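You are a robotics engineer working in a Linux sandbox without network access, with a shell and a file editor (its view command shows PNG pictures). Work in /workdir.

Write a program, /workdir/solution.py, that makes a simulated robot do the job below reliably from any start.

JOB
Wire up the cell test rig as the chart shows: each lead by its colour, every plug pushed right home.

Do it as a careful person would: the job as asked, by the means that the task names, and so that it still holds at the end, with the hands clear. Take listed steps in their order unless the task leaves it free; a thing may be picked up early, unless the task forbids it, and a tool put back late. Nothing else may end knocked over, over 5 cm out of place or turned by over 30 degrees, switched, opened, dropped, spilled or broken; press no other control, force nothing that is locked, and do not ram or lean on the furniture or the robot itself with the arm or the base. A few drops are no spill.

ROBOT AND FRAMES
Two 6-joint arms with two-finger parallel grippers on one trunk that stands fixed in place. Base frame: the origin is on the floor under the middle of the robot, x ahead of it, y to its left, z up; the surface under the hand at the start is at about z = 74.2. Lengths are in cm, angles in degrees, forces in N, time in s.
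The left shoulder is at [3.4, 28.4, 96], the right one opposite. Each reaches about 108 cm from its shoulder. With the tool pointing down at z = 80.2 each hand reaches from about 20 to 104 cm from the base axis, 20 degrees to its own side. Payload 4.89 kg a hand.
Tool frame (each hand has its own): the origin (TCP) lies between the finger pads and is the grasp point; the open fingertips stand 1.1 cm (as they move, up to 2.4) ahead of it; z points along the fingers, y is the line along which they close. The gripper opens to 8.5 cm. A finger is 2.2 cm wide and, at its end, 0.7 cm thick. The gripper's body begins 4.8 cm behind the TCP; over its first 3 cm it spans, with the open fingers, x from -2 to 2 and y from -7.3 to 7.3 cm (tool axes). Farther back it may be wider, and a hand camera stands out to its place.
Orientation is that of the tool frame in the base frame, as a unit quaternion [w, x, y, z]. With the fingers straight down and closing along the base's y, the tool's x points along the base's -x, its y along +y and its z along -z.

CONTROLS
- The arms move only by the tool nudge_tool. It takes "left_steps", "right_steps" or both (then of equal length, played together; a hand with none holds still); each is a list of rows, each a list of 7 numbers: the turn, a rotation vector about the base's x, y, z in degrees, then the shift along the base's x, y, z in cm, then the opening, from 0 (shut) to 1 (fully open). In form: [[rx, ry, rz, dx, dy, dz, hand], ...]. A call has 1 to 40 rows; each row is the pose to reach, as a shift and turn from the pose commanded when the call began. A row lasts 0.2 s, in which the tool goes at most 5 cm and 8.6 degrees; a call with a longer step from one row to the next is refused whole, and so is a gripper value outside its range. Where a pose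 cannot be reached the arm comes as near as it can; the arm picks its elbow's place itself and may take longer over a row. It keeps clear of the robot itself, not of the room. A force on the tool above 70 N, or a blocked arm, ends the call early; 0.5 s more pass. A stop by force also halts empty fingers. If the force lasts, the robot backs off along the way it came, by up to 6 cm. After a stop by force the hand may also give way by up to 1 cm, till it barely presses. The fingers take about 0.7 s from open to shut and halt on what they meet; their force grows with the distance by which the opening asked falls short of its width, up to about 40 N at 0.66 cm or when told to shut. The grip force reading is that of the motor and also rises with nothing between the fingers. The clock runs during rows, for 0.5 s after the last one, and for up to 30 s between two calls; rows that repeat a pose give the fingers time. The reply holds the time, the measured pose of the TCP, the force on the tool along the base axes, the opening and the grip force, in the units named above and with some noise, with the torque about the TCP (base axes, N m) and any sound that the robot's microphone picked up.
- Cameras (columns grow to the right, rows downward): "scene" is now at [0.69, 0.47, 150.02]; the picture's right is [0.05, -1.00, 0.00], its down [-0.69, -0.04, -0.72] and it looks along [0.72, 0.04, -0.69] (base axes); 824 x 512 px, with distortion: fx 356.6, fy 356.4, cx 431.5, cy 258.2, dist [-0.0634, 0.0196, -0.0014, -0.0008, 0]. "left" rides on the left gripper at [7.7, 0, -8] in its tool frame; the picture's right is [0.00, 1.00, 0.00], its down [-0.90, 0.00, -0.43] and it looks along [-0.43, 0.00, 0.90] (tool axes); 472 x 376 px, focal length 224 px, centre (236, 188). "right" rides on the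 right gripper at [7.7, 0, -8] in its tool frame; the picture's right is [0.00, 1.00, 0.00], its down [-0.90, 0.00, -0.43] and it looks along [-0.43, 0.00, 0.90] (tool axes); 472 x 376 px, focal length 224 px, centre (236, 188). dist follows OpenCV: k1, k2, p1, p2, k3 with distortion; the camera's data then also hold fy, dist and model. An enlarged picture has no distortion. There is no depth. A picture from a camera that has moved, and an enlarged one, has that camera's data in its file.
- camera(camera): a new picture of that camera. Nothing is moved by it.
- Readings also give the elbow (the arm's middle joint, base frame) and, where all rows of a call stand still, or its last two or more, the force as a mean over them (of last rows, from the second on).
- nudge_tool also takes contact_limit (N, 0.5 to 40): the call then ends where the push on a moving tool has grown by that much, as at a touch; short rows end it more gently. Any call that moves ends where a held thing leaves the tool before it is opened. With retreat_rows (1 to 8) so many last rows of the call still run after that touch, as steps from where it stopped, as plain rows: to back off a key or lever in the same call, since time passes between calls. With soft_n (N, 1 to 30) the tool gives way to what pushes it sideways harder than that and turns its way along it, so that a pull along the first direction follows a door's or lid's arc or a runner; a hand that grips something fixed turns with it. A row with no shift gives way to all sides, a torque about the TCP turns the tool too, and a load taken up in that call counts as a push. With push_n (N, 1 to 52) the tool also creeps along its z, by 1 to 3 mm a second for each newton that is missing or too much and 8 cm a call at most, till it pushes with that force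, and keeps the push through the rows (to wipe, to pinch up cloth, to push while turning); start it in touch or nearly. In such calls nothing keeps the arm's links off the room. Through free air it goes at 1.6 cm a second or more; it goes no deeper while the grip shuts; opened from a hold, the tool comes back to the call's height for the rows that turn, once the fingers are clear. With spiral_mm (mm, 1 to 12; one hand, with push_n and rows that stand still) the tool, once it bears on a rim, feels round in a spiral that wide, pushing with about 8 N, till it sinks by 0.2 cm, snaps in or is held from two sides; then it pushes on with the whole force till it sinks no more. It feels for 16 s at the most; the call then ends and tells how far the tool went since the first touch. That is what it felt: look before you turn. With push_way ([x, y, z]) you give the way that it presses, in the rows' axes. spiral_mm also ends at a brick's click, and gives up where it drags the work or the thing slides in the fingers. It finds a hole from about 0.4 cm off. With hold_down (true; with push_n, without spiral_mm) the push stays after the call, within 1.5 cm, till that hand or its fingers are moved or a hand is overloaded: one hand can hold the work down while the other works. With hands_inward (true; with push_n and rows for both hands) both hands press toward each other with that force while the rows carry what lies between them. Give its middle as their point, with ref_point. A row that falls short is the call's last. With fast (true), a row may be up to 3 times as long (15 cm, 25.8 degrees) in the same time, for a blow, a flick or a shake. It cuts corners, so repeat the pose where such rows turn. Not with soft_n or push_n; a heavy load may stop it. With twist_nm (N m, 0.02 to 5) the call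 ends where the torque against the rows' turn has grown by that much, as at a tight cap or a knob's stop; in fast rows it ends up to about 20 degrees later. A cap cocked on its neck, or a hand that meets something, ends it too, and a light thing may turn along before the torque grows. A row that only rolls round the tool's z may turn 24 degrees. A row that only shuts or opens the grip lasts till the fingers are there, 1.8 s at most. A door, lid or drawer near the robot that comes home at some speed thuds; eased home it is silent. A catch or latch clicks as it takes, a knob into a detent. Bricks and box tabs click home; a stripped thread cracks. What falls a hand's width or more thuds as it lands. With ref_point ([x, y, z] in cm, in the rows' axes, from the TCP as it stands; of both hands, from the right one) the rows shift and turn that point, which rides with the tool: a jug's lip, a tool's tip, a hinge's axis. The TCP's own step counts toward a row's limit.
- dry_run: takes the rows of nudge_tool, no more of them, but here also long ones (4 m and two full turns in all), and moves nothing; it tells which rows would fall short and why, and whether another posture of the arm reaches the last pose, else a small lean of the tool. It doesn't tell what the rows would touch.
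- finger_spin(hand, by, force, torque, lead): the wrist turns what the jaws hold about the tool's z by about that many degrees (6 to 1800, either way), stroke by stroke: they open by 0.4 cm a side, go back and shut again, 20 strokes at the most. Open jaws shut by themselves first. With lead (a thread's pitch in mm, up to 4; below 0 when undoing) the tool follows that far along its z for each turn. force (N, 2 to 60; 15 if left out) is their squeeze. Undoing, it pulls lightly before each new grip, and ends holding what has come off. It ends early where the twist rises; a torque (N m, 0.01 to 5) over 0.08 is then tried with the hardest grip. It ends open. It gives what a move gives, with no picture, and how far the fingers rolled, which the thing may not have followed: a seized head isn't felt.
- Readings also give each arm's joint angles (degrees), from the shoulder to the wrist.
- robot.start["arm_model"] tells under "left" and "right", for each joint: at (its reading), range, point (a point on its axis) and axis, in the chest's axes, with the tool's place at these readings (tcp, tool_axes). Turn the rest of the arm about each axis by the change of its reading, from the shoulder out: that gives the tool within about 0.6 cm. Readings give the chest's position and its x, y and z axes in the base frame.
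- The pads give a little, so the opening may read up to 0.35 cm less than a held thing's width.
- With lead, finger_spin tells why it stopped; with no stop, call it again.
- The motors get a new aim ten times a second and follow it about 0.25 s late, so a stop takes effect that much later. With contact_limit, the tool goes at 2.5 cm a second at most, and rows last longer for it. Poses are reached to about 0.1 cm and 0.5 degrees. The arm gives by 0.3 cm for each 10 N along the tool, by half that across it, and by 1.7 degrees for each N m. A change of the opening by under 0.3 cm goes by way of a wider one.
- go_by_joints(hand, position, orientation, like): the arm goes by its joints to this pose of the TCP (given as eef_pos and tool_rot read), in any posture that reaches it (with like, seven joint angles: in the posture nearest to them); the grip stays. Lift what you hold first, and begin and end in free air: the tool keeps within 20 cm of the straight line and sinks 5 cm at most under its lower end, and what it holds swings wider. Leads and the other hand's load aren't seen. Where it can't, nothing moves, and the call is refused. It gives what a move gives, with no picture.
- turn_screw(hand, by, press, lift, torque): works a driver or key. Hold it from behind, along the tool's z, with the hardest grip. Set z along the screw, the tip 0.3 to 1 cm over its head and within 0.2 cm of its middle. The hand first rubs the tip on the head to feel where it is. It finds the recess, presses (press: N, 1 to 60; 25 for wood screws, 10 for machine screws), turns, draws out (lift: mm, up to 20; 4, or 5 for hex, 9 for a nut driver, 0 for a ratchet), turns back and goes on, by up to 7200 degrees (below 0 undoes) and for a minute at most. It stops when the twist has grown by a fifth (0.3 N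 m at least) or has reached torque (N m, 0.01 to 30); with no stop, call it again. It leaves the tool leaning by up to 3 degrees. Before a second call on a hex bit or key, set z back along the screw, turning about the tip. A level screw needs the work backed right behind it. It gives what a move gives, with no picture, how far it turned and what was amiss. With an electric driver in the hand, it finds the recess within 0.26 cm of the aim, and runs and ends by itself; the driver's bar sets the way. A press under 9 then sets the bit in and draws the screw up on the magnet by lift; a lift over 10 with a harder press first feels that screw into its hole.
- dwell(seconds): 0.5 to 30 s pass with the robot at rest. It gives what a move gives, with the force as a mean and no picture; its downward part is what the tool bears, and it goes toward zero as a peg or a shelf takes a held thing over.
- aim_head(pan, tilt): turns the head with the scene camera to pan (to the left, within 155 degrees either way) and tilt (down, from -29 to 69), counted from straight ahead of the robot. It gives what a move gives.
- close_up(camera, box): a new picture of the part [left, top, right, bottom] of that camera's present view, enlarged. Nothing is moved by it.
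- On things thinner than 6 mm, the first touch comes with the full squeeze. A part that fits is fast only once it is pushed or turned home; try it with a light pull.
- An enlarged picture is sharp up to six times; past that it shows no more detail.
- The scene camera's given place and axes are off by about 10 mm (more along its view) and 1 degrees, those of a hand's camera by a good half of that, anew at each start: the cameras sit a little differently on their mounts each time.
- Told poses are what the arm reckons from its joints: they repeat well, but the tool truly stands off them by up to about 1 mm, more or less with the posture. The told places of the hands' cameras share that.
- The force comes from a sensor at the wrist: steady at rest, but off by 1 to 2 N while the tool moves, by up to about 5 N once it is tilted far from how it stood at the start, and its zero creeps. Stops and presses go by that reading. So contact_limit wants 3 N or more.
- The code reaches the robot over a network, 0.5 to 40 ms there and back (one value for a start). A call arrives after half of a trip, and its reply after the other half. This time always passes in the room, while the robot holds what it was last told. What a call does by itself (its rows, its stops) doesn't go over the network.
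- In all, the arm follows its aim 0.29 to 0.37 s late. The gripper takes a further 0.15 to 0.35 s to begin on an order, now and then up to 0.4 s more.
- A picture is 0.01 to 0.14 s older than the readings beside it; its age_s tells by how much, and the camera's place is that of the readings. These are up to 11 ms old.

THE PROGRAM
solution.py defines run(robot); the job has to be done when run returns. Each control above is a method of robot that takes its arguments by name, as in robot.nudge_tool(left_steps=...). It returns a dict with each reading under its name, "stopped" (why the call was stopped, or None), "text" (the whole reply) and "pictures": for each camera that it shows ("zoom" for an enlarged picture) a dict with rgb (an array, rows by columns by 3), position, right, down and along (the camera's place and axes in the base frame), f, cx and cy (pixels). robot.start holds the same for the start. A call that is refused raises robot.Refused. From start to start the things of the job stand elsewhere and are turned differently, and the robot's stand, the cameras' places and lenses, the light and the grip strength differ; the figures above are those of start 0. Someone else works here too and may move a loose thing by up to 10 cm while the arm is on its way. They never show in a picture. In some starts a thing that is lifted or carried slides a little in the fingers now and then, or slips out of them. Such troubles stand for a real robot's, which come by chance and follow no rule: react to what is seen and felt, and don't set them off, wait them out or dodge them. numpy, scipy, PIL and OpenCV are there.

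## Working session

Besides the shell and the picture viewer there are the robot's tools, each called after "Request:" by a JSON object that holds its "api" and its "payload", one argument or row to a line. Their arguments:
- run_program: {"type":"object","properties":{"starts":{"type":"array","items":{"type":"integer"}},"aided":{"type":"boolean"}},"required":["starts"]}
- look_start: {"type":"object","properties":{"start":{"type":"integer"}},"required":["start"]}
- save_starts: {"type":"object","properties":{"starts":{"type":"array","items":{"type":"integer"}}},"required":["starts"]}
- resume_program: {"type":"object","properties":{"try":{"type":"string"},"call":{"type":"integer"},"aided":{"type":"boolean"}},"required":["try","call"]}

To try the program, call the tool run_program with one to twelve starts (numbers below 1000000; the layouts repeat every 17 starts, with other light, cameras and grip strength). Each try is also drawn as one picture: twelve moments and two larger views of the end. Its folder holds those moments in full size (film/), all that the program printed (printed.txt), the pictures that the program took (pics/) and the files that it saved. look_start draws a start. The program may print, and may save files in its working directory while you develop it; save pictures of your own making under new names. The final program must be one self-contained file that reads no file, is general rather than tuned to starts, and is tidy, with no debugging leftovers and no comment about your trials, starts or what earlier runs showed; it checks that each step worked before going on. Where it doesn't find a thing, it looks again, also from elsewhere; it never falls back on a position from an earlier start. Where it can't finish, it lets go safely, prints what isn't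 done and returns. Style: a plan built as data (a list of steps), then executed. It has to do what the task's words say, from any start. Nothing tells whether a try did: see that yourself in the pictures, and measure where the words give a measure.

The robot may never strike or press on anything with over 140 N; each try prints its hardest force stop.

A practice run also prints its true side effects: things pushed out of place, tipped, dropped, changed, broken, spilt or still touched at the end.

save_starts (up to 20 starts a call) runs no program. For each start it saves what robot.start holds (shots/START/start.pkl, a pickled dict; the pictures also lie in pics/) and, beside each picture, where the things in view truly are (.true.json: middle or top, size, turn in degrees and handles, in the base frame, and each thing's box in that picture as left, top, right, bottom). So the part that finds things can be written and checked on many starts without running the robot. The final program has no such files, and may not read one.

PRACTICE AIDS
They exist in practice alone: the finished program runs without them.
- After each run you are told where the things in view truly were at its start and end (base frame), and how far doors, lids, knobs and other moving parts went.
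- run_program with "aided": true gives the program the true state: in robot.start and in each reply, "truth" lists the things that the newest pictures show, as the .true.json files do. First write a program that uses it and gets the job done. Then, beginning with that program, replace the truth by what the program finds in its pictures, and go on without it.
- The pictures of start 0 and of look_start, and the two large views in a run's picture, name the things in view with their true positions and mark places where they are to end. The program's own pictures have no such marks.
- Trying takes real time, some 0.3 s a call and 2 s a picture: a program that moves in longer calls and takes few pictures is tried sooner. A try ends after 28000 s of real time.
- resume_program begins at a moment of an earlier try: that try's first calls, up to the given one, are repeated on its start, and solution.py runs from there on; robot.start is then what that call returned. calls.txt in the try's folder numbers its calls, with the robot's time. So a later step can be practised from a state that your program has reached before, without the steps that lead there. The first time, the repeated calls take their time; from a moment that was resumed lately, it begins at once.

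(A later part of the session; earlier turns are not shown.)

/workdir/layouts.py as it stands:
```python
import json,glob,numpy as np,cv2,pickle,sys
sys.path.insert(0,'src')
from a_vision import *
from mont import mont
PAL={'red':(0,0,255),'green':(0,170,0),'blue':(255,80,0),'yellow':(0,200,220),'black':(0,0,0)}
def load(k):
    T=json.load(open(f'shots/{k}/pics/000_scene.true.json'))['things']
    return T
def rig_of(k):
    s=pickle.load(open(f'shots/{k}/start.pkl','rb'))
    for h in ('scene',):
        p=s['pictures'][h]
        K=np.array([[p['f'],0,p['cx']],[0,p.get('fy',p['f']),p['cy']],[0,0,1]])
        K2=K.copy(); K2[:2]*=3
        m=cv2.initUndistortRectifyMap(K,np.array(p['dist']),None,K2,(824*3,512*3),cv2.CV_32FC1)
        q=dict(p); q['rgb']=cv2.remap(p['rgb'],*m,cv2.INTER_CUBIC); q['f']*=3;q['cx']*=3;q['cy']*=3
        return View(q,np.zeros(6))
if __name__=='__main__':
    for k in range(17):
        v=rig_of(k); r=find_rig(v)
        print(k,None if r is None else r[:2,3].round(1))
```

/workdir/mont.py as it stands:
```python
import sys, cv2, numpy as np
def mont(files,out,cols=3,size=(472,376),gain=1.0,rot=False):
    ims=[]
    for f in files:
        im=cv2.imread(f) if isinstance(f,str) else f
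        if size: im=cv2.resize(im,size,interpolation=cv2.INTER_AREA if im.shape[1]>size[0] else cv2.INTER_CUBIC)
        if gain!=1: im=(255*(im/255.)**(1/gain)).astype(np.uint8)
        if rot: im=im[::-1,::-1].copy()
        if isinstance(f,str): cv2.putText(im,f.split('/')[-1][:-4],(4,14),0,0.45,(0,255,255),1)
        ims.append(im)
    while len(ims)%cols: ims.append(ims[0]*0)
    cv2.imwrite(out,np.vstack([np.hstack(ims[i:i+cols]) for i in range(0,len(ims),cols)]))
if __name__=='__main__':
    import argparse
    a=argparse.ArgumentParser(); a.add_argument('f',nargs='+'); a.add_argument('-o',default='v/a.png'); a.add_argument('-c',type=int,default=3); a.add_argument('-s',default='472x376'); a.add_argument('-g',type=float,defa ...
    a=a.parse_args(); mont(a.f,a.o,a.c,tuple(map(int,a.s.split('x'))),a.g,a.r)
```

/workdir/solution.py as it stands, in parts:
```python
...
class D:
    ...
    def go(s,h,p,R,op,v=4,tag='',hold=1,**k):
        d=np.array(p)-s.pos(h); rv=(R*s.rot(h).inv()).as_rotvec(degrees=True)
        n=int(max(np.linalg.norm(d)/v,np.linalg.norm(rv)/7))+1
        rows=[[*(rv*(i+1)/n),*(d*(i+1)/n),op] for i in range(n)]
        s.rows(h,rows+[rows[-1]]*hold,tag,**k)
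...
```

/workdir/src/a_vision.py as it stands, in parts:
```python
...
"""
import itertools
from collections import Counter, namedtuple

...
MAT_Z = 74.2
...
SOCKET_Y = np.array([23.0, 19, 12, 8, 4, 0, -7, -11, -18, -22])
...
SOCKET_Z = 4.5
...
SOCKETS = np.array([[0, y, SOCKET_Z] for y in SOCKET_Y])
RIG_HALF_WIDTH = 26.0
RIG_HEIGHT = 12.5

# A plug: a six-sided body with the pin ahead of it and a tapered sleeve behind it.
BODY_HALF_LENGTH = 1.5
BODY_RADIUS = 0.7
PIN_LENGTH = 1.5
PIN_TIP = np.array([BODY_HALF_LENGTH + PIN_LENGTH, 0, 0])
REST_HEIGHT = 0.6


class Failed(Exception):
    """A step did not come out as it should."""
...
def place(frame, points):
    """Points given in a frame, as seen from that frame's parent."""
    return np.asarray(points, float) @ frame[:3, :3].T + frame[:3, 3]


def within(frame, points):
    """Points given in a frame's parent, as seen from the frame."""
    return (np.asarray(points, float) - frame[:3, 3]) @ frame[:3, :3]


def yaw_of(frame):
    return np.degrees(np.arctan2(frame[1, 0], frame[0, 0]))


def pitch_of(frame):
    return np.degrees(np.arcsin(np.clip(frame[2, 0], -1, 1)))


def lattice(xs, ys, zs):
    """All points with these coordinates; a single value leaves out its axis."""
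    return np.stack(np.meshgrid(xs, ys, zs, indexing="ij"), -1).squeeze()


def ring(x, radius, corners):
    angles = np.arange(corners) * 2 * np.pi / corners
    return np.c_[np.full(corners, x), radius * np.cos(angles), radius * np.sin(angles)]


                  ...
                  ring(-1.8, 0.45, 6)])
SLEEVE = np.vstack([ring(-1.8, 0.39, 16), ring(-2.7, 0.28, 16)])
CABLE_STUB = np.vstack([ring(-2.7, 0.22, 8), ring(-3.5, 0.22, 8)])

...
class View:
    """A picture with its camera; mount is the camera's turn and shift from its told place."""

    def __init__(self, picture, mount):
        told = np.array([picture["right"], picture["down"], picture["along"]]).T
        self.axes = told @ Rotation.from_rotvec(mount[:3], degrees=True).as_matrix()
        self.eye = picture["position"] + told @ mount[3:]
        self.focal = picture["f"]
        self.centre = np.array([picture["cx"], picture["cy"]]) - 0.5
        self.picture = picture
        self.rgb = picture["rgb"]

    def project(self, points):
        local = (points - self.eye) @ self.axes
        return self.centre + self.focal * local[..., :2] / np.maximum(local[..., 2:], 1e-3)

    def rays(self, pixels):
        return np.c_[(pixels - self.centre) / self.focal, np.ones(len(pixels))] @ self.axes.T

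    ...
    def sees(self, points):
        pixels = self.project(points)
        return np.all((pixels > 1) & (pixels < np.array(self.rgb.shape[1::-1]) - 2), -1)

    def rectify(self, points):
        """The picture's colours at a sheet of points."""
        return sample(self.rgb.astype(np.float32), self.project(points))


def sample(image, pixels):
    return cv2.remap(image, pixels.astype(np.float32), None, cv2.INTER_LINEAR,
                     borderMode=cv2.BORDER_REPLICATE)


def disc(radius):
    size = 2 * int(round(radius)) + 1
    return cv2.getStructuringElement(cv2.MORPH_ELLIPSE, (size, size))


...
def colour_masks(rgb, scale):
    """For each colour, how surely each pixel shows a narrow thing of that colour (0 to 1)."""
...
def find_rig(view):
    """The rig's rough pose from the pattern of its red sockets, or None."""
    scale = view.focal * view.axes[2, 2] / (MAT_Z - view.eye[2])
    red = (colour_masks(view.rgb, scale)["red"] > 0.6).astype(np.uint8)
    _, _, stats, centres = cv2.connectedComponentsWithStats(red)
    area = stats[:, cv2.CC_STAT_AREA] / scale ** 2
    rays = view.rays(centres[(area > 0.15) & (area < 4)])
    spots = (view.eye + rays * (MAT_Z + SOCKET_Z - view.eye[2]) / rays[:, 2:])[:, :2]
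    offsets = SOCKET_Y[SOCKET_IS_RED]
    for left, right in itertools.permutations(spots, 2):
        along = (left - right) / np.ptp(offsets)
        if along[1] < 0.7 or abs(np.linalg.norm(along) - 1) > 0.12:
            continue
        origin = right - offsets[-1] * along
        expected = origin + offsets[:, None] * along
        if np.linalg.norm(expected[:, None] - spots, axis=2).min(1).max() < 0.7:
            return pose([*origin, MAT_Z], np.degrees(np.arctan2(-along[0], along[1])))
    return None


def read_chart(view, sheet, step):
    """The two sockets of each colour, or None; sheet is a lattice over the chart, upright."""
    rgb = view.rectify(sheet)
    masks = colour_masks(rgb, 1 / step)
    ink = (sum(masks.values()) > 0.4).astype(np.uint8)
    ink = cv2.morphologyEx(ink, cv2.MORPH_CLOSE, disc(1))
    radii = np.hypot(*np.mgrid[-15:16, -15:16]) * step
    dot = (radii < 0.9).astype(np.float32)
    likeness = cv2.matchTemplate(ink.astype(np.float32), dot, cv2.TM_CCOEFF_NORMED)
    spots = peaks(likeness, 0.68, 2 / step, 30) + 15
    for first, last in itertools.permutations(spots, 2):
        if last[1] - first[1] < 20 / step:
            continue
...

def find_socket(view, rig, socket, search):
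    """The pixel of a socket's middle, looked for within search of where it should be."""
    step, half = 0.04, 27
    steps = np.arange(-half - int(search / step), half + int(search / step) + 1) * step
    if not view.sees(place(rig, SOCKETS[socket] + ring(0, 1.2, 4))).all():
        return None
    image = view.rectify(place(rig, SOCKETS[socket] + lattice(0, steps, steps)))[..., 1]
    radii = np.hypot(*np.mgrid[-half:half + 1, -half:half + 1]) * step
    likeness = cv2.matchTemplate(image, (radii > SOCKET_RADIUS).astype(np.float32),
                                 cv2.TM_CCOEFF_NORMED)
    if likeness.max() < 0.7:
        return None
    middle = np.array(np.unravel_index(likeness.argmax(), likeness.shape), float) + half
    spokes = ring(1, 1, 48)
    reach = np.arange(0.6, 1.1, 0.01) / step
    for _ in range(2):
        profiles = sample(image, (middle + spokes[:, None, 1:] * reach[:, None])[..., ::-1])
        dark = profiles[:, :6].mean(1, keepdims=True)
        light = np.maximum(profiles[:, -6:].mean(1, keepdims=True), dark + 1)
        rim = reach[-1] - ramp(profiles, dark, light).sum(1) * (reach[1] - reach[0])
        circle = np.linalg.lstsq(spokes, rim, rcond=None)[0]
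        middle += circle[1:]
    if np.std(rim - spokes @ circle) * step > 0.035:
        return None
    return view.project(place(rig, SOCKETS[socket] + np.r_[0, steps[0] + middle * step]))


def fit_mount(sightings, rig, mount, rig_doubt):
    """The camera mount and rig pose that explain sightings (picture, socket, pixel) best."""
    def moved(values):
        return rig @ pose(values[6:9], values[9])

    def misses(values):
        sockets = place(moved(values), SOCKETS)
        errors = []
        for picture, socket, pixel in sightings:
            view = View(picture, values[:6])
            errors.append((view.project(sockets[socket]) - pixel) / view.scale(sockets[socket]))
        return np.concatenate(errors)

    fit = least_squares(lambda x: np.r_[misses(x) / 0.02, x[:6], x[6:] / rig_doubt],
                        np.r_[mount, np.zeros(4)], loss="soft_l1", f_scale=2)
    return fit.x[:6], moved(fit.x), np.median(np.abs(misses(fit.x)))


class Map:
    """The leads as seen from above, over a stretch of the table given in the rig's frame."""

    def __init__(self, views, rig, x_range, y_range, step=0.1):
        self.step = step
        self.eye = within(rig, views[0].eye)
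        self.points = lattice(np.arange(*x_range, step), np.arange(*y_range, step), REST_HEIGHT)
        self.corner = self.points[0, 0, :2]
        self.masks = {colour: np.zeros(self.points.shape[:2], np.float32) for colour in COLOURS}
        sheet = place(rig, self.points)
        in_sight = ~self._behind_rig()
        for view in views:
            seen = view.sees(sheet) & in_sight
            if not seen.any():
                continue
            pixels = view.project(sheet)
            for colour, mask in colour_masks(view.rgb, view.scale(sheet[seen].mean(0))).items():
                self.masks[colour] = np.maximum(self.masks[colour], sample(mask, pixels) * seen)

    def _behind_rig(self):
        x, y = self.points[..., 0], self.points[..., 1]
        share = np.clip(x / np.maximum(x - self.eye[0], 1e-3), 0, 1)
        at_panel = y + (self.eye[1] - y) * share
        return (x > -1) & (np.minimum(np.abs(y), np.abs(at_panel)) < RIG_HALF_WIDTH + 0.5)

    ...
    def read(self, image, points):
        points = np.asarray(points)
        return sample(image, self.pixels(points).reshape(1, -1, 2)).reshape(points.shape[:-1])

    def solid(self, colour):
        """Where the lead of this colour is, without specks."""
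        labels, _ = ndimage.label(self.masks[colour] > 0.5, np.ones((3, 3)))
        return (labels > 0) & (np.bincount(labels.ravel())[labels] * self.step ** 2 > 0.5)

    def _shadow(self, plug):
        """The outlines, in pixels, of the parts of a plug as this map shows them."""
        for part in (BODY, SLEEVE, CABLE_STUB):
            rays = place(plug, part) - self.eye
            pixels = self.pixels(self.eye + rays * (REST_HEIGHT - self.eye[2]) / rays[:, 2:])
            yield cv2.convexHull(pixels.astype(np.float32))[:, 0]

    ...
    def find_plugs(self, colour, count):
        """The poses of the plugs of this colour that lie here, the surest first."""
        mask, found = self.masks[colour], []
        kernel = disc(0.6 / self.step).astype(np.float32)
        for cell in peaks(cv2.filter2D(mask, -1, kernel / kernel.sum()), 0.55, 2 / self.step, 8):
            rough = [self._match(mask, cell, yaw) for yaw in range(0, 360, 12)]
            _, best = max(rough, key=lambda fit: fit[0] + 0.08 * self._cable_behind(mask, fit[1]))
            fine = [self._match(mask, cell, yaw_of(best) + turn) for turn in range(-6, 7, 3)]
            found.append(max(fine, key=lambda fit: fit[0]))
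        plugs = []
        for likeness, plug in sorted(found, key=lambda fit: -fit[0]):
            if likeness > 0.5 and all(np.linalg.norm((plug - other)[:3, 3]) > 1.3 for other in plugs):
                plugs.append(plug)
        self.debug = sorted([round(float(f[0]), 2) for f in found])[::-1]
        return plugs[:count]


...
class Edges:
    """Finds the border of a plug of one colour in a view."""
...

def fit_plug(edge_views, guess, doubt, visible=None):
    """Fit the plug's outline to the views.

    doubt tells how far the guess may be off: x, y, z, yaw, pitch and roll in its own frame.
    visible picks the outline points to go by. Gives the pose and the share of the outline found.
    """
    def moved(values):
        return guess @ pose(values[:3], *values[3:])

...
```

```bash
cd /workdir && cat >> layouts.py <<'E'
RIGS={0:(84,2),1:(84,2),2:(79,-8),3:(89,2),4:(89,2),5:(79,-8),6:(84,2),7:(74,-8),8:(79,2),9:(84,2),10:(84,2),11:(84,2),12:(89,2),13:(79,-8),14:(89,-3),15:(79,-8),16:(79,-3)}
def drawT(T,rig,label,S=5):
    im=np.full((int(56*S),int(100*S),3),235,np.uint8)
    def px(p): return (int((50-(p[1]-rig[1]))*S),int((10-(p[0]-rig[0]))*S))
    cv2.rectangle(im,px((rig[0]+10,rig[1]+26)),px((rig[0],rig[1]-26)),(150,150,150),-1)
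    for u in (10,20,30,40): cv2.line(im,px((rig[0]-u,99)),px((rig[0]-u,-99)),(210,210,210),1)
    for c,(a,b) in dict(blue=(0,3),green=(1,2),black=(4,9),red=(5,6),yellow=(7,8)).items():
        for i in (a,b): cv2.circle(im,px((rig[0]+1,rig[1]+SOCKET_Y[i])),5,PAL[c],-1)
    for t in T:
        c=t['name'].split()[0]
        if t['name'].endswith('plug'):
            a=np.radians(t['yaw']+90); d=np.array([np.cos(a),np.sin(a)]); p=np.array(t['centre'][:2])
            cv2.line(im,px(p-2*d),px(p+1.4*d),PAL[c],6); cv2.line(im,px(p),px(p+2.85*d),(90,90,90),2)
        elif t['name'].endswith('lead'):
            P=np.array(t['corners'])[:,:2]
            cv2.polylines(im,[np.array([px(p) for p in P])],True,PAL[c],1)
    cv2.putText(im,label,(4,14),0,.5,(0,0,0),1)
    return im
if __name__=='__main__':
    mont([drawT(load(k),RIGS[k],f'{k} {RIGS[k]}') for k in range(17)],'v/a.png',3,None)
E
python3 layouts.py >/dev/null
```

```text
(no output)
```

View /workdir/v/a.png

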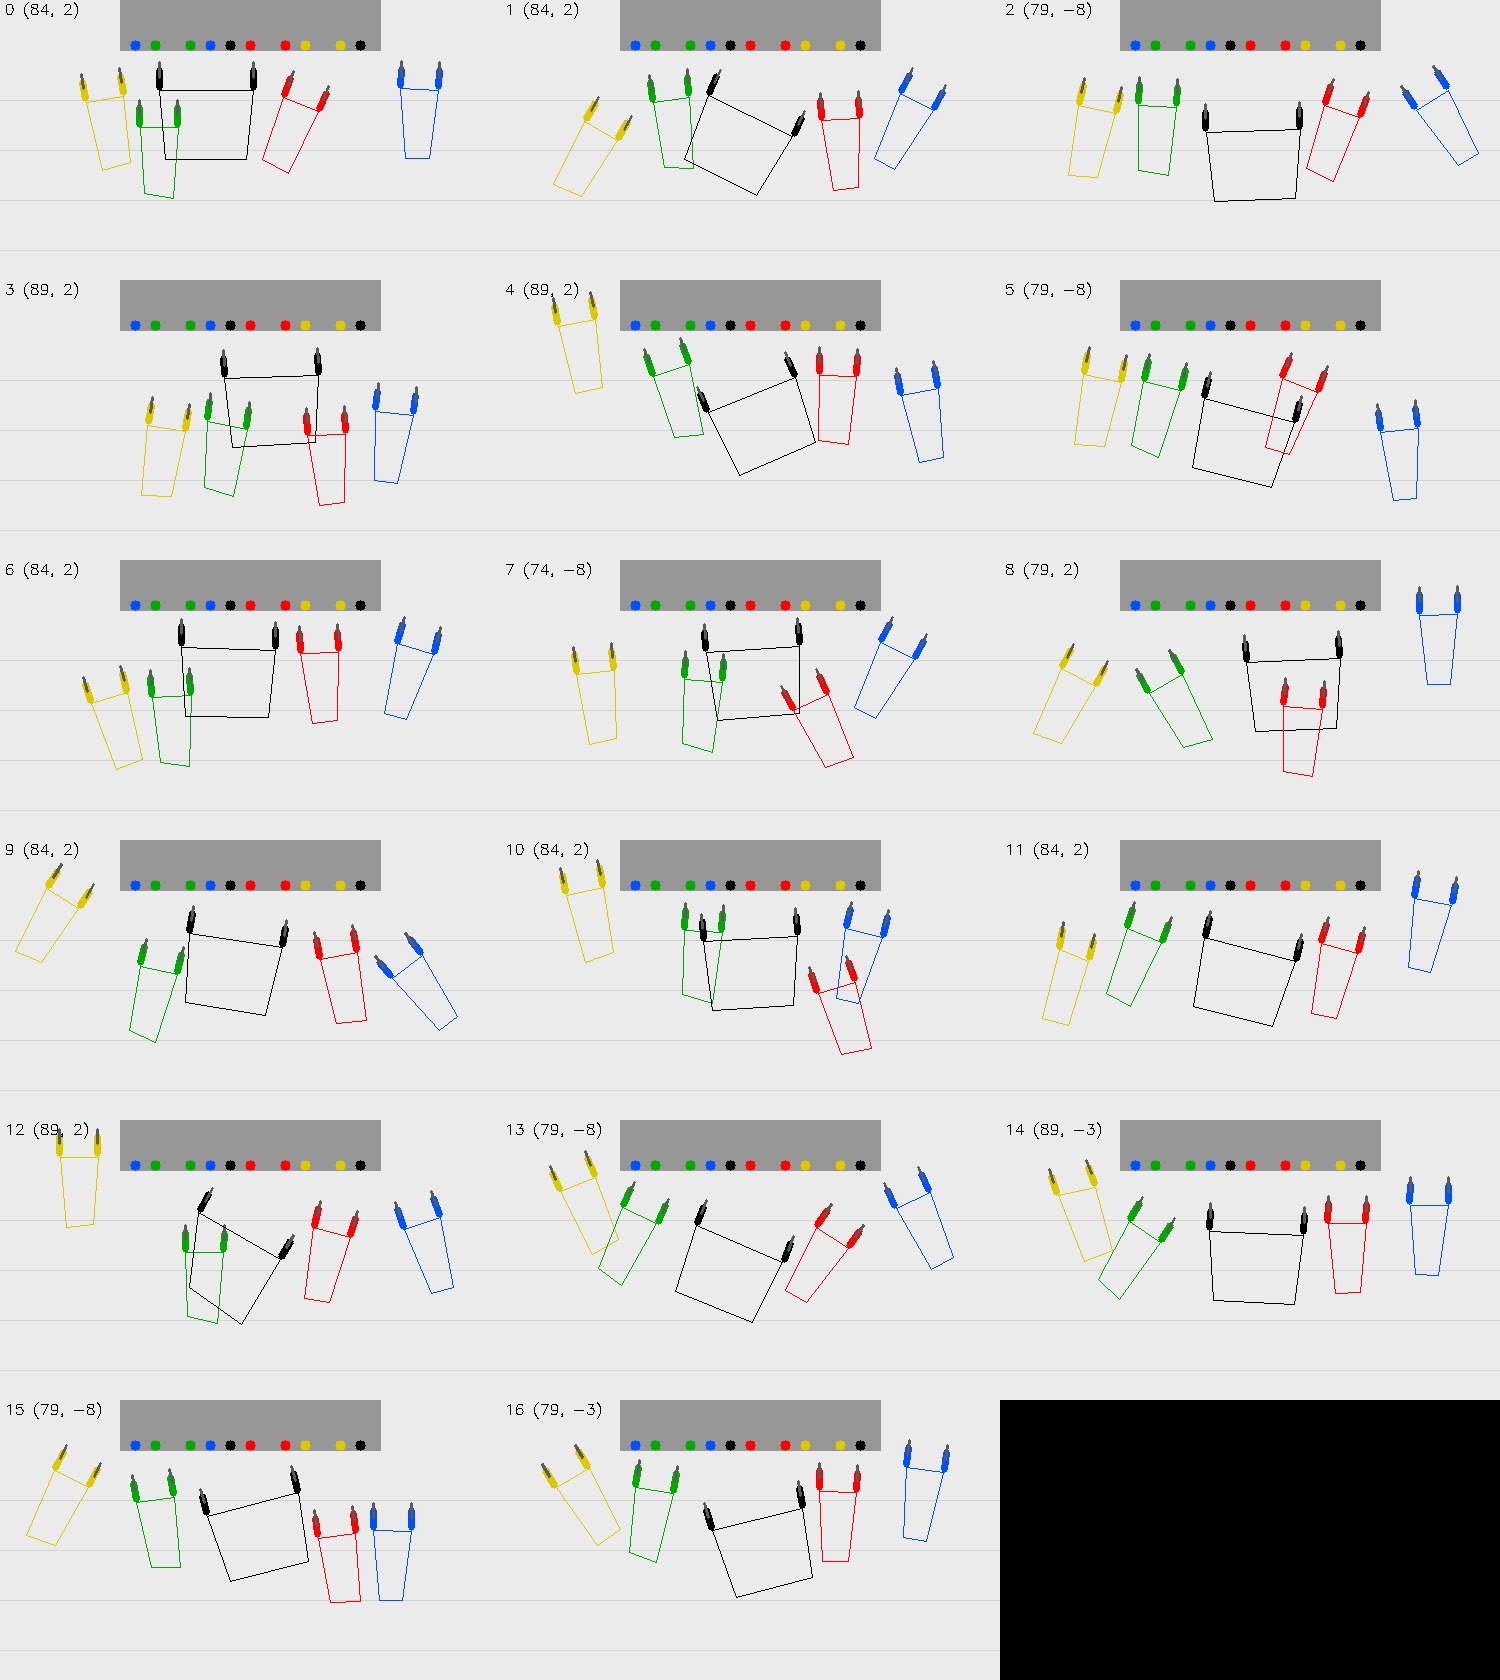

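```bash
cd /workdir && cat cal_test.py | head -40; ls runs/007_start19 runs/007_start19/pics runs/003_start0; cat runs/003_start0/calls.txt | cut -c1-150 | head -20; python3 - <<'E'
import pickle,numpy as np
log=pickle.load(open('runs/007_start19/log.pkl','rb'))
for c,s,r in log:
    for k,p in r['pictures'].items(): print(k,p['rgb'].shape,{a:b for a,b in p.items() if a!='rgb'}); 
print(log[2][2]['text'])
s=pickle.load(open('shots/0/start.pkl','rb'))
print(s.keys()); print(s['arm_model']['right'])
log=pickle.load(open('runs/003_start0/log.pkl','rb'))
for c,s,r in log:
    if c!='scene': print(c,s[c+'_eef_pos'],s[c+'_tool_rot'],[p['rgb'].shape for p in r['pictures'].values()])
E
```

```text
import pickle,sys,numpy as np,cv2
from scipy.spatial.transform import Rotation as Rot
from scipy.optimize import least_squares
from scipy import ndimage as ndi
np.set_printoptions(precision=3,suppress=True,linewidth=150)
log=pickle.load(open(sys.argv[1],'rb'))
def cam(p,m=np.zeros(6)):
    A=np.array([p['right'],p['down'],p['along']]).T
    return p['position']+A@m[3:], A@Rot.from_rotvec(m[:3],degrees=True).as_matrix()
def proj(p,m,X):
    c,A=cam(p,m); q=(X-c)@A
    return np.stack([p['cx']+p['f']*q[...,0]/q[...,2],p['cy']+p['f']*q[...,1]/q[...,2]],-1)+PIX
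PIX=float(sys.argv[2])
offs=np.array([23,19,12,8,4,0,-7,-11,-18,-22.])
S=np.stack([np.full(10,84.3),2.3+offs,np.full(10,78.7)],1)
def disc(p,m,X):
    g=np.arange(-60,61)*0.04
    G=X+g[None,:,None]*np.array([0,1,0])+g[:,None,None]*np.array([0,0,1])
    uv=proj(p,m,G).astype(np.float32)
    c=uv[60,60]
    if not(20<c[0]<452 and 20<c[1]<356): return None
    im=cv2.remap(p['rgb'][...,1].astype(np.float32),uv[...,0],uv[...,1],cv2.INTER_LINEAR)
    k=np.arange(-27,28)*0.04; r=np.hypot(k[:,None],k[None,:])
    T=(r>0.85).astype(np.float32)
    sc=cv2.matchTemplate(im,T,cv2.TM_CCOEFF_NORMED); _,mx,_,loc=cv2.minMaxLoc(sc)
    if mx<0.75: return None
    c=np.array(loc)+27.
    a=np.linspace(0,2*np.pi,48,endpoint=False); d=np.stack([np.cos(a),np.sin(a)],1)
    rr=np.arange(0.6,1.1,0.01)/0.04
    for it in range(2):
        P=c+d[:,None]*rr[None,:,None]
        pr=ndi.map_coordinates(im,[P[...,1],P[...,0]],order=1)
        lo=pr[:,:6].mean(1,keepdims=True); hi=pr[:,-6:].mean(1,keepdims=True)
        e=rr[0]+(np.clip((hi-pr)/(hi-lo+1e-6),0,1)).sum(1)*(rr[1]-rr[0])
        s=np.linalg.lstsq(np.c_[d,np.ones(48)],e,rcond=None)[0]; c=c+s[:2]
    res=np.std(e-np.c_[d,np.ones(48)]@s)*.04
    if res>0.03: return None
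    Y=X+np.array([0,(c[0]-60)*.04,(c[1]-60)*.04])
    return proj(p,m,Y),s[2]*.04,res
for h in ('right','left'):
runs/003_start0:
calls.txt
film
film.png
log.pkl
pics
printed.txt
solution.py

runs/007_start19:
calls.txt
film
film.png
log.pkl
pics
printed.txt
solution.py

runs/007_start19/pics:
000_left.json
000_left.png
000_right.json
000_right.png
000_scene.json
000_scene.png
005_scene.json
005_scene.png
006_zoom.json
006_zoom.png
007_zoom.json
007_zoom.png
008_zoom.json
008_zoom.png
009_zoom.json
009_zoom.png
1 2.5 s nudge_tool
2 5.2 s nudge_tool
3 5.2 s dry_run
4 5.3 s dry_run
5 5.3 s dry_run
6 5.3 s dry_run
7 5.3 s dry_run
8 5.3 s dry_run
9 8.6 s nudge_tool
10 8.6 s camera
11 8.6 s close_up
12 10.3 s nudge_tool
13 10.3 s camera
14 10.3 s close_up
15 12.0 s nudge_tool
16 12.0 s camera
17 12.0 s close_up
18 13.7 s nudge_tool
19 13.7 s camera
20 13.8 s close_up
scene (512, 824, 3) {'position': array([ 5.9000e-01, -1.0000e-02,  1.4983e+02]), 'right': array([-7.e-04, -1.e+00,  0.e+00]), 'down': array([-7.076e-01,  5.000e-04, -7.066e-01]), 'along': array([ 7.066e-01, -5.000e-04, -7.076e-01]), 'f': 431.1, 'cx': 431.5, 'cy': 258.2, 'fy': 430.8, 'dist': array([-0.0634,  0.0196, -0.0014, -0.0008,  0.    ]), 'model': 'radial', 'age_s': 0.032}
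zoom (511, 824, 3) {'position': array([ 5.9000e-01, -1.0000e-02,  1.4983e+02]), 'right': array([-7.e-04, -1.e+00,  0.e+00]), 'down': array([-7.076e-01,  5.000e-04, -7.066e-01]), 'along': array([ 7.066e-01, -5.000e-04, -7.076e-01]), 'f': 1173.5, 'cx': 413.0, 'cy': 376.7, 'age_s': 0.028}
zoom (511, 824, 3) {'position': array([ 5.9000e-01, -1.0000e-02,  1.4983e+02]), 'right': array([-7.e-04, -1.e+00,  0.e+00]), 'down': array([-7.076e-01,  5.000e-04, -7.066e-01]), 'along': array([ 7.066e-01, -5.000e-04, -7.076e-01]), 'f': 1446.1, 'cx': 376.8, 'cy': 797.6, 'age_s': 0.045}
zoom (511, 824, 3) {'position': array([ 5.9000e-01, -1.0000e-02,  1.4983e+02]), 'right': array([-7.e-04, -1.e+00,  0.e+00]), 'down': array([-7.076e-01,  5.000e-04, -7.066e-01]), 'along': array([ 7.066e-01, -5.000e-04, -7.076e-01]), 'f': 1158.4, 'cx': 691.4, 'cy': 136.6, 'age_s': 0.042}
zoom (511, 824, 3) {'position': array([ 5.9000e-01, -1.0000e-02,  1.4983e+02]), 'right': array([-7.e-04, -1.e+00,  0.e+00]), 'down': array([-7.076e-01,  5.000e-04, -7.066e-01]), 'along': array([ 7.066e-01, -5.000e-04, -7.076e-01]), 'f': 1156.2, 'cx': 134.5, 'cy': 136.6, 'age_s': 0.038}
3.35 times; it has an f, cx and cy of its own
dict_keys(['stopped', 'text', 'time_s', 'left_eef_pos', 'left_tool_rot', 'left_force', 'left_moment', 'left_width', 'left_grip_force', 'left_joint angles', 'left_elbow', 'right_eef_pos', 'right_tool_rot', 'right_force', 'right_moment', 'right_width', 'right_grip_force', 'right_joint angles', 'right_elbow', 'chest position', 'chest axes', 'head pan, tilt', 'pictures', 'arm_model'])
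{'at': [14.18, 4.92, 0.0, 92.23, 97.22, 89.95, 14.21], 'range': [[-170.0, 170.0], [-95.0, 112.0], [0.0, 0.0], [2.0, 164.0], [-66.0, 273.0], [-170.0, 170.0], [-175.0, 175.0]], 'point': [[6.0, -42.0, 0.0], [2.62, -28.62, 0.0], [2.62, -28.62, 0.0], [9.36, -40.43, 42.34], [47.07, -30.9, 37.46], [43.96, -18.58, 37.46], [53.67, -16.12, 27.47]], 'axis': [[0.0, 0.0, 1.0], [-0.245, 0.9695, 0.0], [0.0, 0.0, 0.0], [-0.245, 0.9695, 0.0], [0.245, -0.9695, 0.0], [-0.9695, -0.245, -0.0012], [0.0009, 0.0012, -1.0]], 'slides': [False, False, False, False, False, False, False], 'tcp': [53.68, -16.11, 13.27], 'tool_axes': [[-1.0, 0.0005, -0.0009], [0.0005, 1.0, 0.0012], [0.0009, 0.0012, -1.0]]}
right [81.4, -12.19, 86.26] [0.17, 0.003, 0.985, -0.001] [(376, 472, 3)]
right [81.4, -12.19, 86.26] [0.17, 0.003, 0.985, -0.001] [(376, 472, 3)]
right [81.4, -2.01, 86.45] [0.174, -0.002, 0.985, -0.001] [(376, 472, 3)]
right [81.4, -2.01, 86.45] [0.174, -0.002, 0.985, -0.001] [(376, 472, 3)]
right [81.38, 8.0, 86.37] [0.176, 0.0, 0.984, 0.002] [(376, 472, 3)]
right [81.38, 8.0, 86.37] [0.176, 0.0, 0.984, 0.002] [(376, 472, 3)]
right [81.46, 18.03, 86.45] [0.174, 0.001, 0.985, 0.001] [(376, 472, 3)]
right [81.46, 18.03, 86.45] [0.174, 0.001, 0.985, 0.001] [(376, 472, 3)]
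right [80.95, 1.16, 87.79] [0.162, -0.337, 0.926, 0.059] [(376, 472, 3)]
right [80.95, 1.16, 87.79] [0.162, -0.337, 0.926, 0.059] [(376, 472, 3)]
right [81.02, 6.78, 87.84] [0.162, 0.335, 0.926, -0.06] [(376, 472, 3)]
right [81.02, 6.78, 87.84] [0.162, 0.335, 0.926, -0.06] [(376, 472, 3)]
right [82.48, 4.41, 91.83] [-0.011, 0.049, 0.999, -0.008] [(376, 472, 3)]
right [82.48, 4.41, 91.83] [-0.011, 0.049, 0.999, -0.008] [(376, 472, 3)]
right [75.58, 3.96, 86.94] [0.324, 0.0, 0.946, 0.001] [(376, 472, 3)]
right [75.58, 3.96, 86.94] [0.324, 0.0, 0.946, 0.001] [(376, 472, 3)]
right [80.0, 0.14, 86.96] [0.172, 0.041, 0.961, 0.213] [(376, 472, 3)]
right [80.0, 0.14, 86.96] [0.172, 0.041, 0.961, 0.213] [(376, 472, 3)]
right [79.96, 7.83, 86.97] [0.168, -0.038, 0.961, -0.214] [(376, 472, 3)]
right [79.96, 7.83, 86.97] [0.168, -0.038, 0.961, -0.214] [(376, 472, 3)]
left [81.41, -12.01, 86.5] [0.174, -0.003, 0.985, 0.001] [(376, 472, 3)]
left [81.41, -12.01, 86.5] [0.174, -0.003, 0.985, 0.001] [(376, 472, 3)]
left [81.36, -2.01, 86.39] [0.174, 0.002, 0.985, 0.0] [(376, 472, 3)]
left [81.36, -2.01, 86.39] [0.174, 0.002, 0.985, 0.0] [(376, 472, 3)]
left [81.44, 7.98, 86.4] [0.174, 0.002, 0.985, 0.0] [(376, 472, 3)]
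left [81.44, 7.98, 86.4] [0.174, 0.002, 0.985, 0.0] [(376, 472, 3)]
left [81.4, 18.07, 86.37] [0.174, -0.002, 0.985, 0.0] [(376, 472, 3)]
left [81.4, 18.07, 86.37] [0.174, -0.002, 0.985, 0.0] [(376, 472, 3)]
left [81.02, 1.19, 87.86] [0.161, -0.338, 0.926, 0.059] [(376, 472, 3)]
left [81.02, 1.19, 87.86] [0.161, -0.338, 0.926, 0.059] [(376, 472, 3)]
left [81.0, 6.77, 87.78] [0.165, 0.337, 0.925, -0.059] [(376, 472, 3)]
left [81.0, 6.77, 87.78] [0.165, 0.337, 0.925, -0.059] [(376, 472, 3)]
left [82.8, 4.02, 92.51] [-0.044, 0.002, 0.999, -0.002] [(376, 472, 3)]
left [82.8, 4.02, 92.51] [-0.044, 0.002, 0.999, -0.002] [(376, 472, 3)]
left [75.61, 3.97, 86.95] [0.326, -0.002, 0.945, -0.001] [(376, 472, 3)]
left [75.61, 3.97, 86.95] [0.326, -0.002, 0.945, -0.001] [(376, 472, 3)]
left [79.99, 0.12, 86.94] [0.167, 0.037, 0.962, 0.214] [(376, 472, 3)]
left [79.99, 0.12, 86.94] [0.167, 0.037, 0.962, 0.214] [(376, 472, 3)]
left [80.0, 7.88, 87.03] [0.171, -0.035, 0.962, -0.212] [(376, 472, 3)]
left [80.0, 7.88, 87.03] [0.171, -0.035, 0.962, -0.212] [(376, 472, 3)]
```

```bash
cd /workdir && cp src/a_vision.py src/a_vision_old.py && python3 - <<'E'
s=open('src/a_vision.py').read()
def rep(a,b,n=1):
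    global s
    assert s.count(a)>=1,a
    s=s.replace(a,b)
rep("import itertools\n","import functools\nimport itertools\n")
rep('''    """A picture with its camera; mount is the camera's turn and shift from its told place."""

    def __init__(self, picture, mount):
        told = np.array([picture["right"], picture["down"], picture["along"]]).T
        self.axes = told @ Rotation.from_rotvec(mount[:3], degrees=True).as_matrix()
        self.eye = picture["position"] + told @ mount[3:]
''','''    """A picture with its camera, in the rig's frame.

    mount is the camera's turn and shift from its told place.
    """

    def __init__(self, picture, mount, rig):
        told = np.array([picture["right"], picture["down"], picture["along"]]).T
        self.axes = rig[:3, :3].T @ told @ Rotation.from_rotvec(mount[:3], degrees=True).as_matrix()
        self.eye = within(rig, picture["position"] + told @ mount[3:])
''')
rep('''    """The rig's rough pose from the pattern of its red sockets, or None."""
    scale = view.focal * view.axes[2, 2] / (MAT_Z - view.eye[2])
''','''    """The rig's rough pose in the view's frame, from the pattern of its red sockets, or None."""
    scale = -view.focal * view.axes[2, 2] / view.eye[2]
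''')
rep('''    spots = (view.eye + rays * (MAT_Z + SOCKET_Z - view.eye[2]) / rays[:, 2:])[:, :2]
''','''    spots = view.eye + rays * (SOCKET_Z - view.eye[2]) / rays[:, 2:]
''')
rep('''            return pose([*origin, MAT_Z], np.degrees(np.arctan2(-along[0], along[1])))
''','''            origin = view.eye + (origin - view.eye) / np.linalg.norm(along) - [0, 0, SOCKET_Z]
            return pose(origin, np.degrees(np.arctan2(-along[0], along[1])))
''')
rep('''def read_chart(view, sheet, step):
    """The two sockets of each colour, or None; sheet is a lattice over the chart, upright."""
    rgb = view.rectify(sheet)
    masks = colour_masks(rgb, 1 / step)
''','''def read_chart(view):
    """The two sockets of each colour as the chart behind the rig shows them, or None."""
    step = 0.1
    sheet = lattice(CHART_X, np.arange(36, -36, -step), np.arange(50, 8, -step))
    masks = colour_masks(view.rectify(sheet.transpose(1, 0, 2)), 1 / step)
''')
rep("def find_socket(view, rig, socket, search):","def find_socket(view, socket, search):")
rep("view.sees(place(rig, SOCKETS[socket] + ring(0, 1.2, 4)))","view.sees(SOCKETS[socket] + ring(0, 1.2, 4))")
rep("view.rectify(place(rig, SOCKETS[socket] + lattice(0, steps, steps)))","view.rectify(SOCKETS[socket] + lattice(0, steps, steps))")
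rep("view.project(place(rig, SOCKETS[socket] + np.r_[0, steps[0] + middle * step]))","view.project(SOCKETS[socket] + np.r_[0, steps[0] + middle * step])")
rep('''        sockets = place(moved(values), SOCKETS)
        errors = []
        for picture, socket, pixel in sightings:
            view = View(picture, values[:6])
            errors.append((view.project(sockets[socket]) - pixel) / view.scale(sockets[socket]))
        return np.concatenate(errors)
''','''        errors = []
        for picture, points, pixels in sightings:
            view = View(picture, values[:6], moved(values))
            errors.append((view.project(points) - pixels) / view.scale(points)[:, None])
        return np.concatenate(errors).ravel()
''')
rep("(picture, socket, pixel)","(picture, points, pixels)")
rep('''    """The leads as seen from above, over a stretch of the table given in the rig's frame."""

    def __init__(self, views, rig, x_range, y_range, step=0.1):
        self.step = step
        self.eye = within(rig, views[0].eye)
''','''    """The leads on a stretch of the table, as seen from above."""

    def __init__(self, views, x_range, y_range, step=0.1):
        self.step = step
        self.eye = views[0].eye
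''')
rep('''        sheet = place(rig, self.points)
        in_sight = ~self._behind_rig()
        for view in views:
            seen = view.sees(sheet) & in_sight
            if not seen.any():
                continue
            pixels = view.project(sheet)
            for colour, mask in colour_masks(view.rgb, view.scale(sheet[seen].mean(0))).items():
''','''        in_sight = ~self._behind_rig()
        for view in views:
            seen = view.sees(self.points) & in_sight
            if not seen.any():
                continue
            pixels, scale = view.project(self.points), view.scale(self.points[seen].mean(0))
            for colour, mask in colour_masks(view.rgb, scale).items():
''')
rep('''    def solid(self, colour):
        """Where the lead of this colour is, without specks."""
        labels, _ = ndimage.label(self.masks[colour] > 0.5, np.ones((3, 3)))
        return (labels > 0) & (np.bincount(labels.ravel())[labels] * self.step ** 2 > 0.5)

''','''    def trace(self, colour, plug, length):
        """Poses along a plug's cable, half a cm apart and heading toward the plug."""
        turns = np.arange(-24, 25, 4)
        feelers = np.array([place(pose(yaw=turn), lattice(-np.arange(0.3, 1.8, 0.15), 0, 0))
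                            for turn in turns])
        path = [plug @ pose([SLEEVE_END, 0, 0])]
        while len(path) <= 2 * length:
            scores = self.read(self.masks[colour], place(path[-1], feelers)).mean(1)
            if scores.max() < 0.25:
                break
            turn = turns[np.argmax(scores - 0.002 * np.abs(turns))]
            path.append(path[-1] @ pose(yaw=turn) @ pose([-0.5, 0, 0]))
        return path

    def clutter(self, colours, plug, cable):
        """Where leads of these colours lie, leaving out one plug and a stretch of its cable."""
        own = np.zeros(self.points.shape[:2], np.uint8)
        for outline in self._shadow(plug):
            cv2.fillConvexPoly(own, np.round(outline).astype(np.int32), 1)
        spine = [place(plug, PIN_TIP)] + [point[:3, 3] for point in cable]
        cv2.polylines(own, [np.round(self.pixels(spine)).astype(np.int32)], False, 1,
                      int(0.5 / self.step))
        own = cv2.dilate(own, disc(0.2 / self.step))
        return np.max([self.masks[colour] for colour in colours], axis=0) * (1 - own)

    def area(self, image, frame, half_length, half_width):
        """How many square cm an image covers of a rectangle about a pose."""
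        patch = lattice(np.linspace(-half_length, half_length, 25),
                        np.linspace(-half_width, half_width, 35), 0)
        return self.read(image, place(frame, patch)).mean() * 4 * half_length * half_width

''')
rep("RIG_HEIGHT = 12.5\n","RIG_HEIGHT = 12.5\nCHART_X = 15.0\n")
rep("REST_HEIGHT = 0.6\n","SLEEVE_END = -2.7\nREST_HEIGHT = 0.6\n")
rep("ring(-2.7, 0.28, 16)","ring(SLEEVE_END, 0.28, 16)")
rep("ring(-2.7, 0.22, 8)","ring(SLEEVE_END, 0.22, 8)")
rep("BODY_RADIUS = 0.7\n","BODY_RADIUS = 0.72\n")
rep("from scipy import ndimage\n","")
rep("        self.debug = sorted([round(float(f[0]), 2) for f in found])[::-1]\n","")
open('src/a_vision.py','w').write(s)
E
cat > src/b_robot.py <<'E'


# ------------------------------------------------------------------------- cameras and hands

# A hand's frame is its tool frame turned over: x away from its camera and z up the fingers.
TURN_OVER = np.diag([-1.0, 1, -1, 1])
FINGERTIP = np.array([0, 0, -2.38])
FINGER_HALF_WIDTH = 1.1
FINGER_THICKNESS = 0.7
HAND_CAMERA = np.array([-7.7, 0, 8])
HAND_SHAPE = np.vstack([box([0, 0, 0], [1.1, 2.2, 2.4]), box([0, 0, 3], [1.8, 4.5, 1]),
                        box([0, 0, 6.5], [2, 7, 2]), box([0, 0, 12], [4, 4, 4]),
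                        box(HAND_CAMERA, [2.5, 2.5, 2.5])])
FULL_OPENING = 8.5
TRAVEL_HEIGHT = 17.0
PARK = np.array([34.0, 45, 102])


class Camera:
    """One camera, with its own idea of how it sits on its mount and where the rig stands."""

    def __init__(self, robot, name):
        self.robot, self.name = robot, name
        self.mount = np.zeros(6)
        self.rig = pose([0, 0, MAT_Z])
        self.whole = robot.start["pictures"][name]
        self.sightings = []

    def look(self, points=None):
        """A new view: all that the camera sees, or enlarged so that the points fill it."""
        if points is None:
            self.whole = self.robot.camera(camera=self.name)["pictures"][self.name]
            return View(self.whole, self.mount, self.rig)
        pixels = View(self.whole, self.mount, self.rig).project(np.asarray(points, float))
        size = np.array(self.whole["rgb"].shape[1::-1])
        frame = np.r_[np.clip(pixels.min(0), 0, size - 40), np.clip(pixels.max(0), 40, size)]
        reply = self.robot.close_up(camera=self.name, box=frame.astype(int).tolist())
        return View(reply["pictures"]["zoom"], self.mount, self.rig)

    def calibrate(self, picture, rig, rig_doubt):
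        """Add the sockets of a picture, sought about this rig pose. Tells whether they fit."""
        view = View(picture, self.mount, rig)
        pixels = [find_socket(view, socket, 1.3) for socket in range(len(SOCKETS))]
        found = [socket for socket, pixel in enumerate(pixels) if pixel is not None]
        if len(found) < 3:
            return False
        sightings = self.sightings + [(picture, SOCKETS[found], [pixels[i] for i in found])]
        mount, rig, error = fit_mount(sightings, self.rig, self.mount, rig_doubt)
        if error < 0.05:
            self.sightings, self.mount, self.rig = sightings, mount, rig
        return error < 0.05


class Hand:
    """One arm with its gripper and camera. Its poses are given in the rig's frame."""

    def __init__(self, robot, side):
        self.robot, self.side = robot, side
        self.sign = 1 if side == "left" else -1
        self.shoulder = np.array(robot.start["arm_model"][side]["point"][0])
        self.camera = Camera(robot, side)
        self.reply = robot.start
        self.opening = FULL_OPENING

    @property
    def in_base(self):
        frame = pose(self.reply[f"{self.side}_eef_pos"])
        frame[:3, :3] = Rotation.from_quat(np.roll(self.reply[f"{self.side}_tool_rot"], -1)).as_matrix()
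        return frame @ TURN_OVER

    @property
    def pose(self):
        return np.linalg.inv(self.camera.rig) @ self.in_base

    @property
    def width(self):
        return self.reply[f"{self.side}_width"]

    @property
    def force(self):
        return np.array(self.reply[f"{self.side}_force"])

    def command(self, rows, **options):
        """Play rows of turn and shift with the present opening. Tells whether they were stopped."""
        before = self.in_base
        steps = [[*map(float, row), self.opening / FULL_OPENING] for row in rows]
        self.reply = self.robot.nudge_tool(**{f"{self.side}_steps": steps}, **options)
        motion, whole = self.in_base @ np.linalg.inv(before), self.camera.whole
        axes = {axis: motion[:3, :3] @ whole[axis] for axis in ("right", "down", "along")}
        self.camera.whole = dict(whole, position=place(motion, whole["position"]), **axes)
        return bool(self.reply["stopped"])

    def _coordinates(self, frame):
        """Position, yaw, pitch and roll in the base frame, the yaw within the wrist's range."""
        yaw, pitch, roll = Rotation.from_matrix(frame[:3, :3]).as_euler("ZYX", degrees=True)
        x, y, _ = frame[:3, 3] - self.shoulder
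        middle = np.degrees(np.arctan2(y, x)) + 12 * self.sign
        return np.r_[frame[:3, 3], middle + wrapped(yaw - middle), -pitch, roll]

    def _path(self, goals, stride, swing):
        """Base frame poses from the hand through the goals, at most stride and swing apart."""
        path = [self._coordinates(self.in_base)]
        for goal in goals:
            end = self._coordinates(self.camera.rig @ goal)
            shift, turn = np.linalg.norm((end - path[-1]).reshape(2, 3), axis=1)
            path.extend(np.linspace(path[-1], end, int(max(shift / stride, turn / swing)) + 2)[1:])
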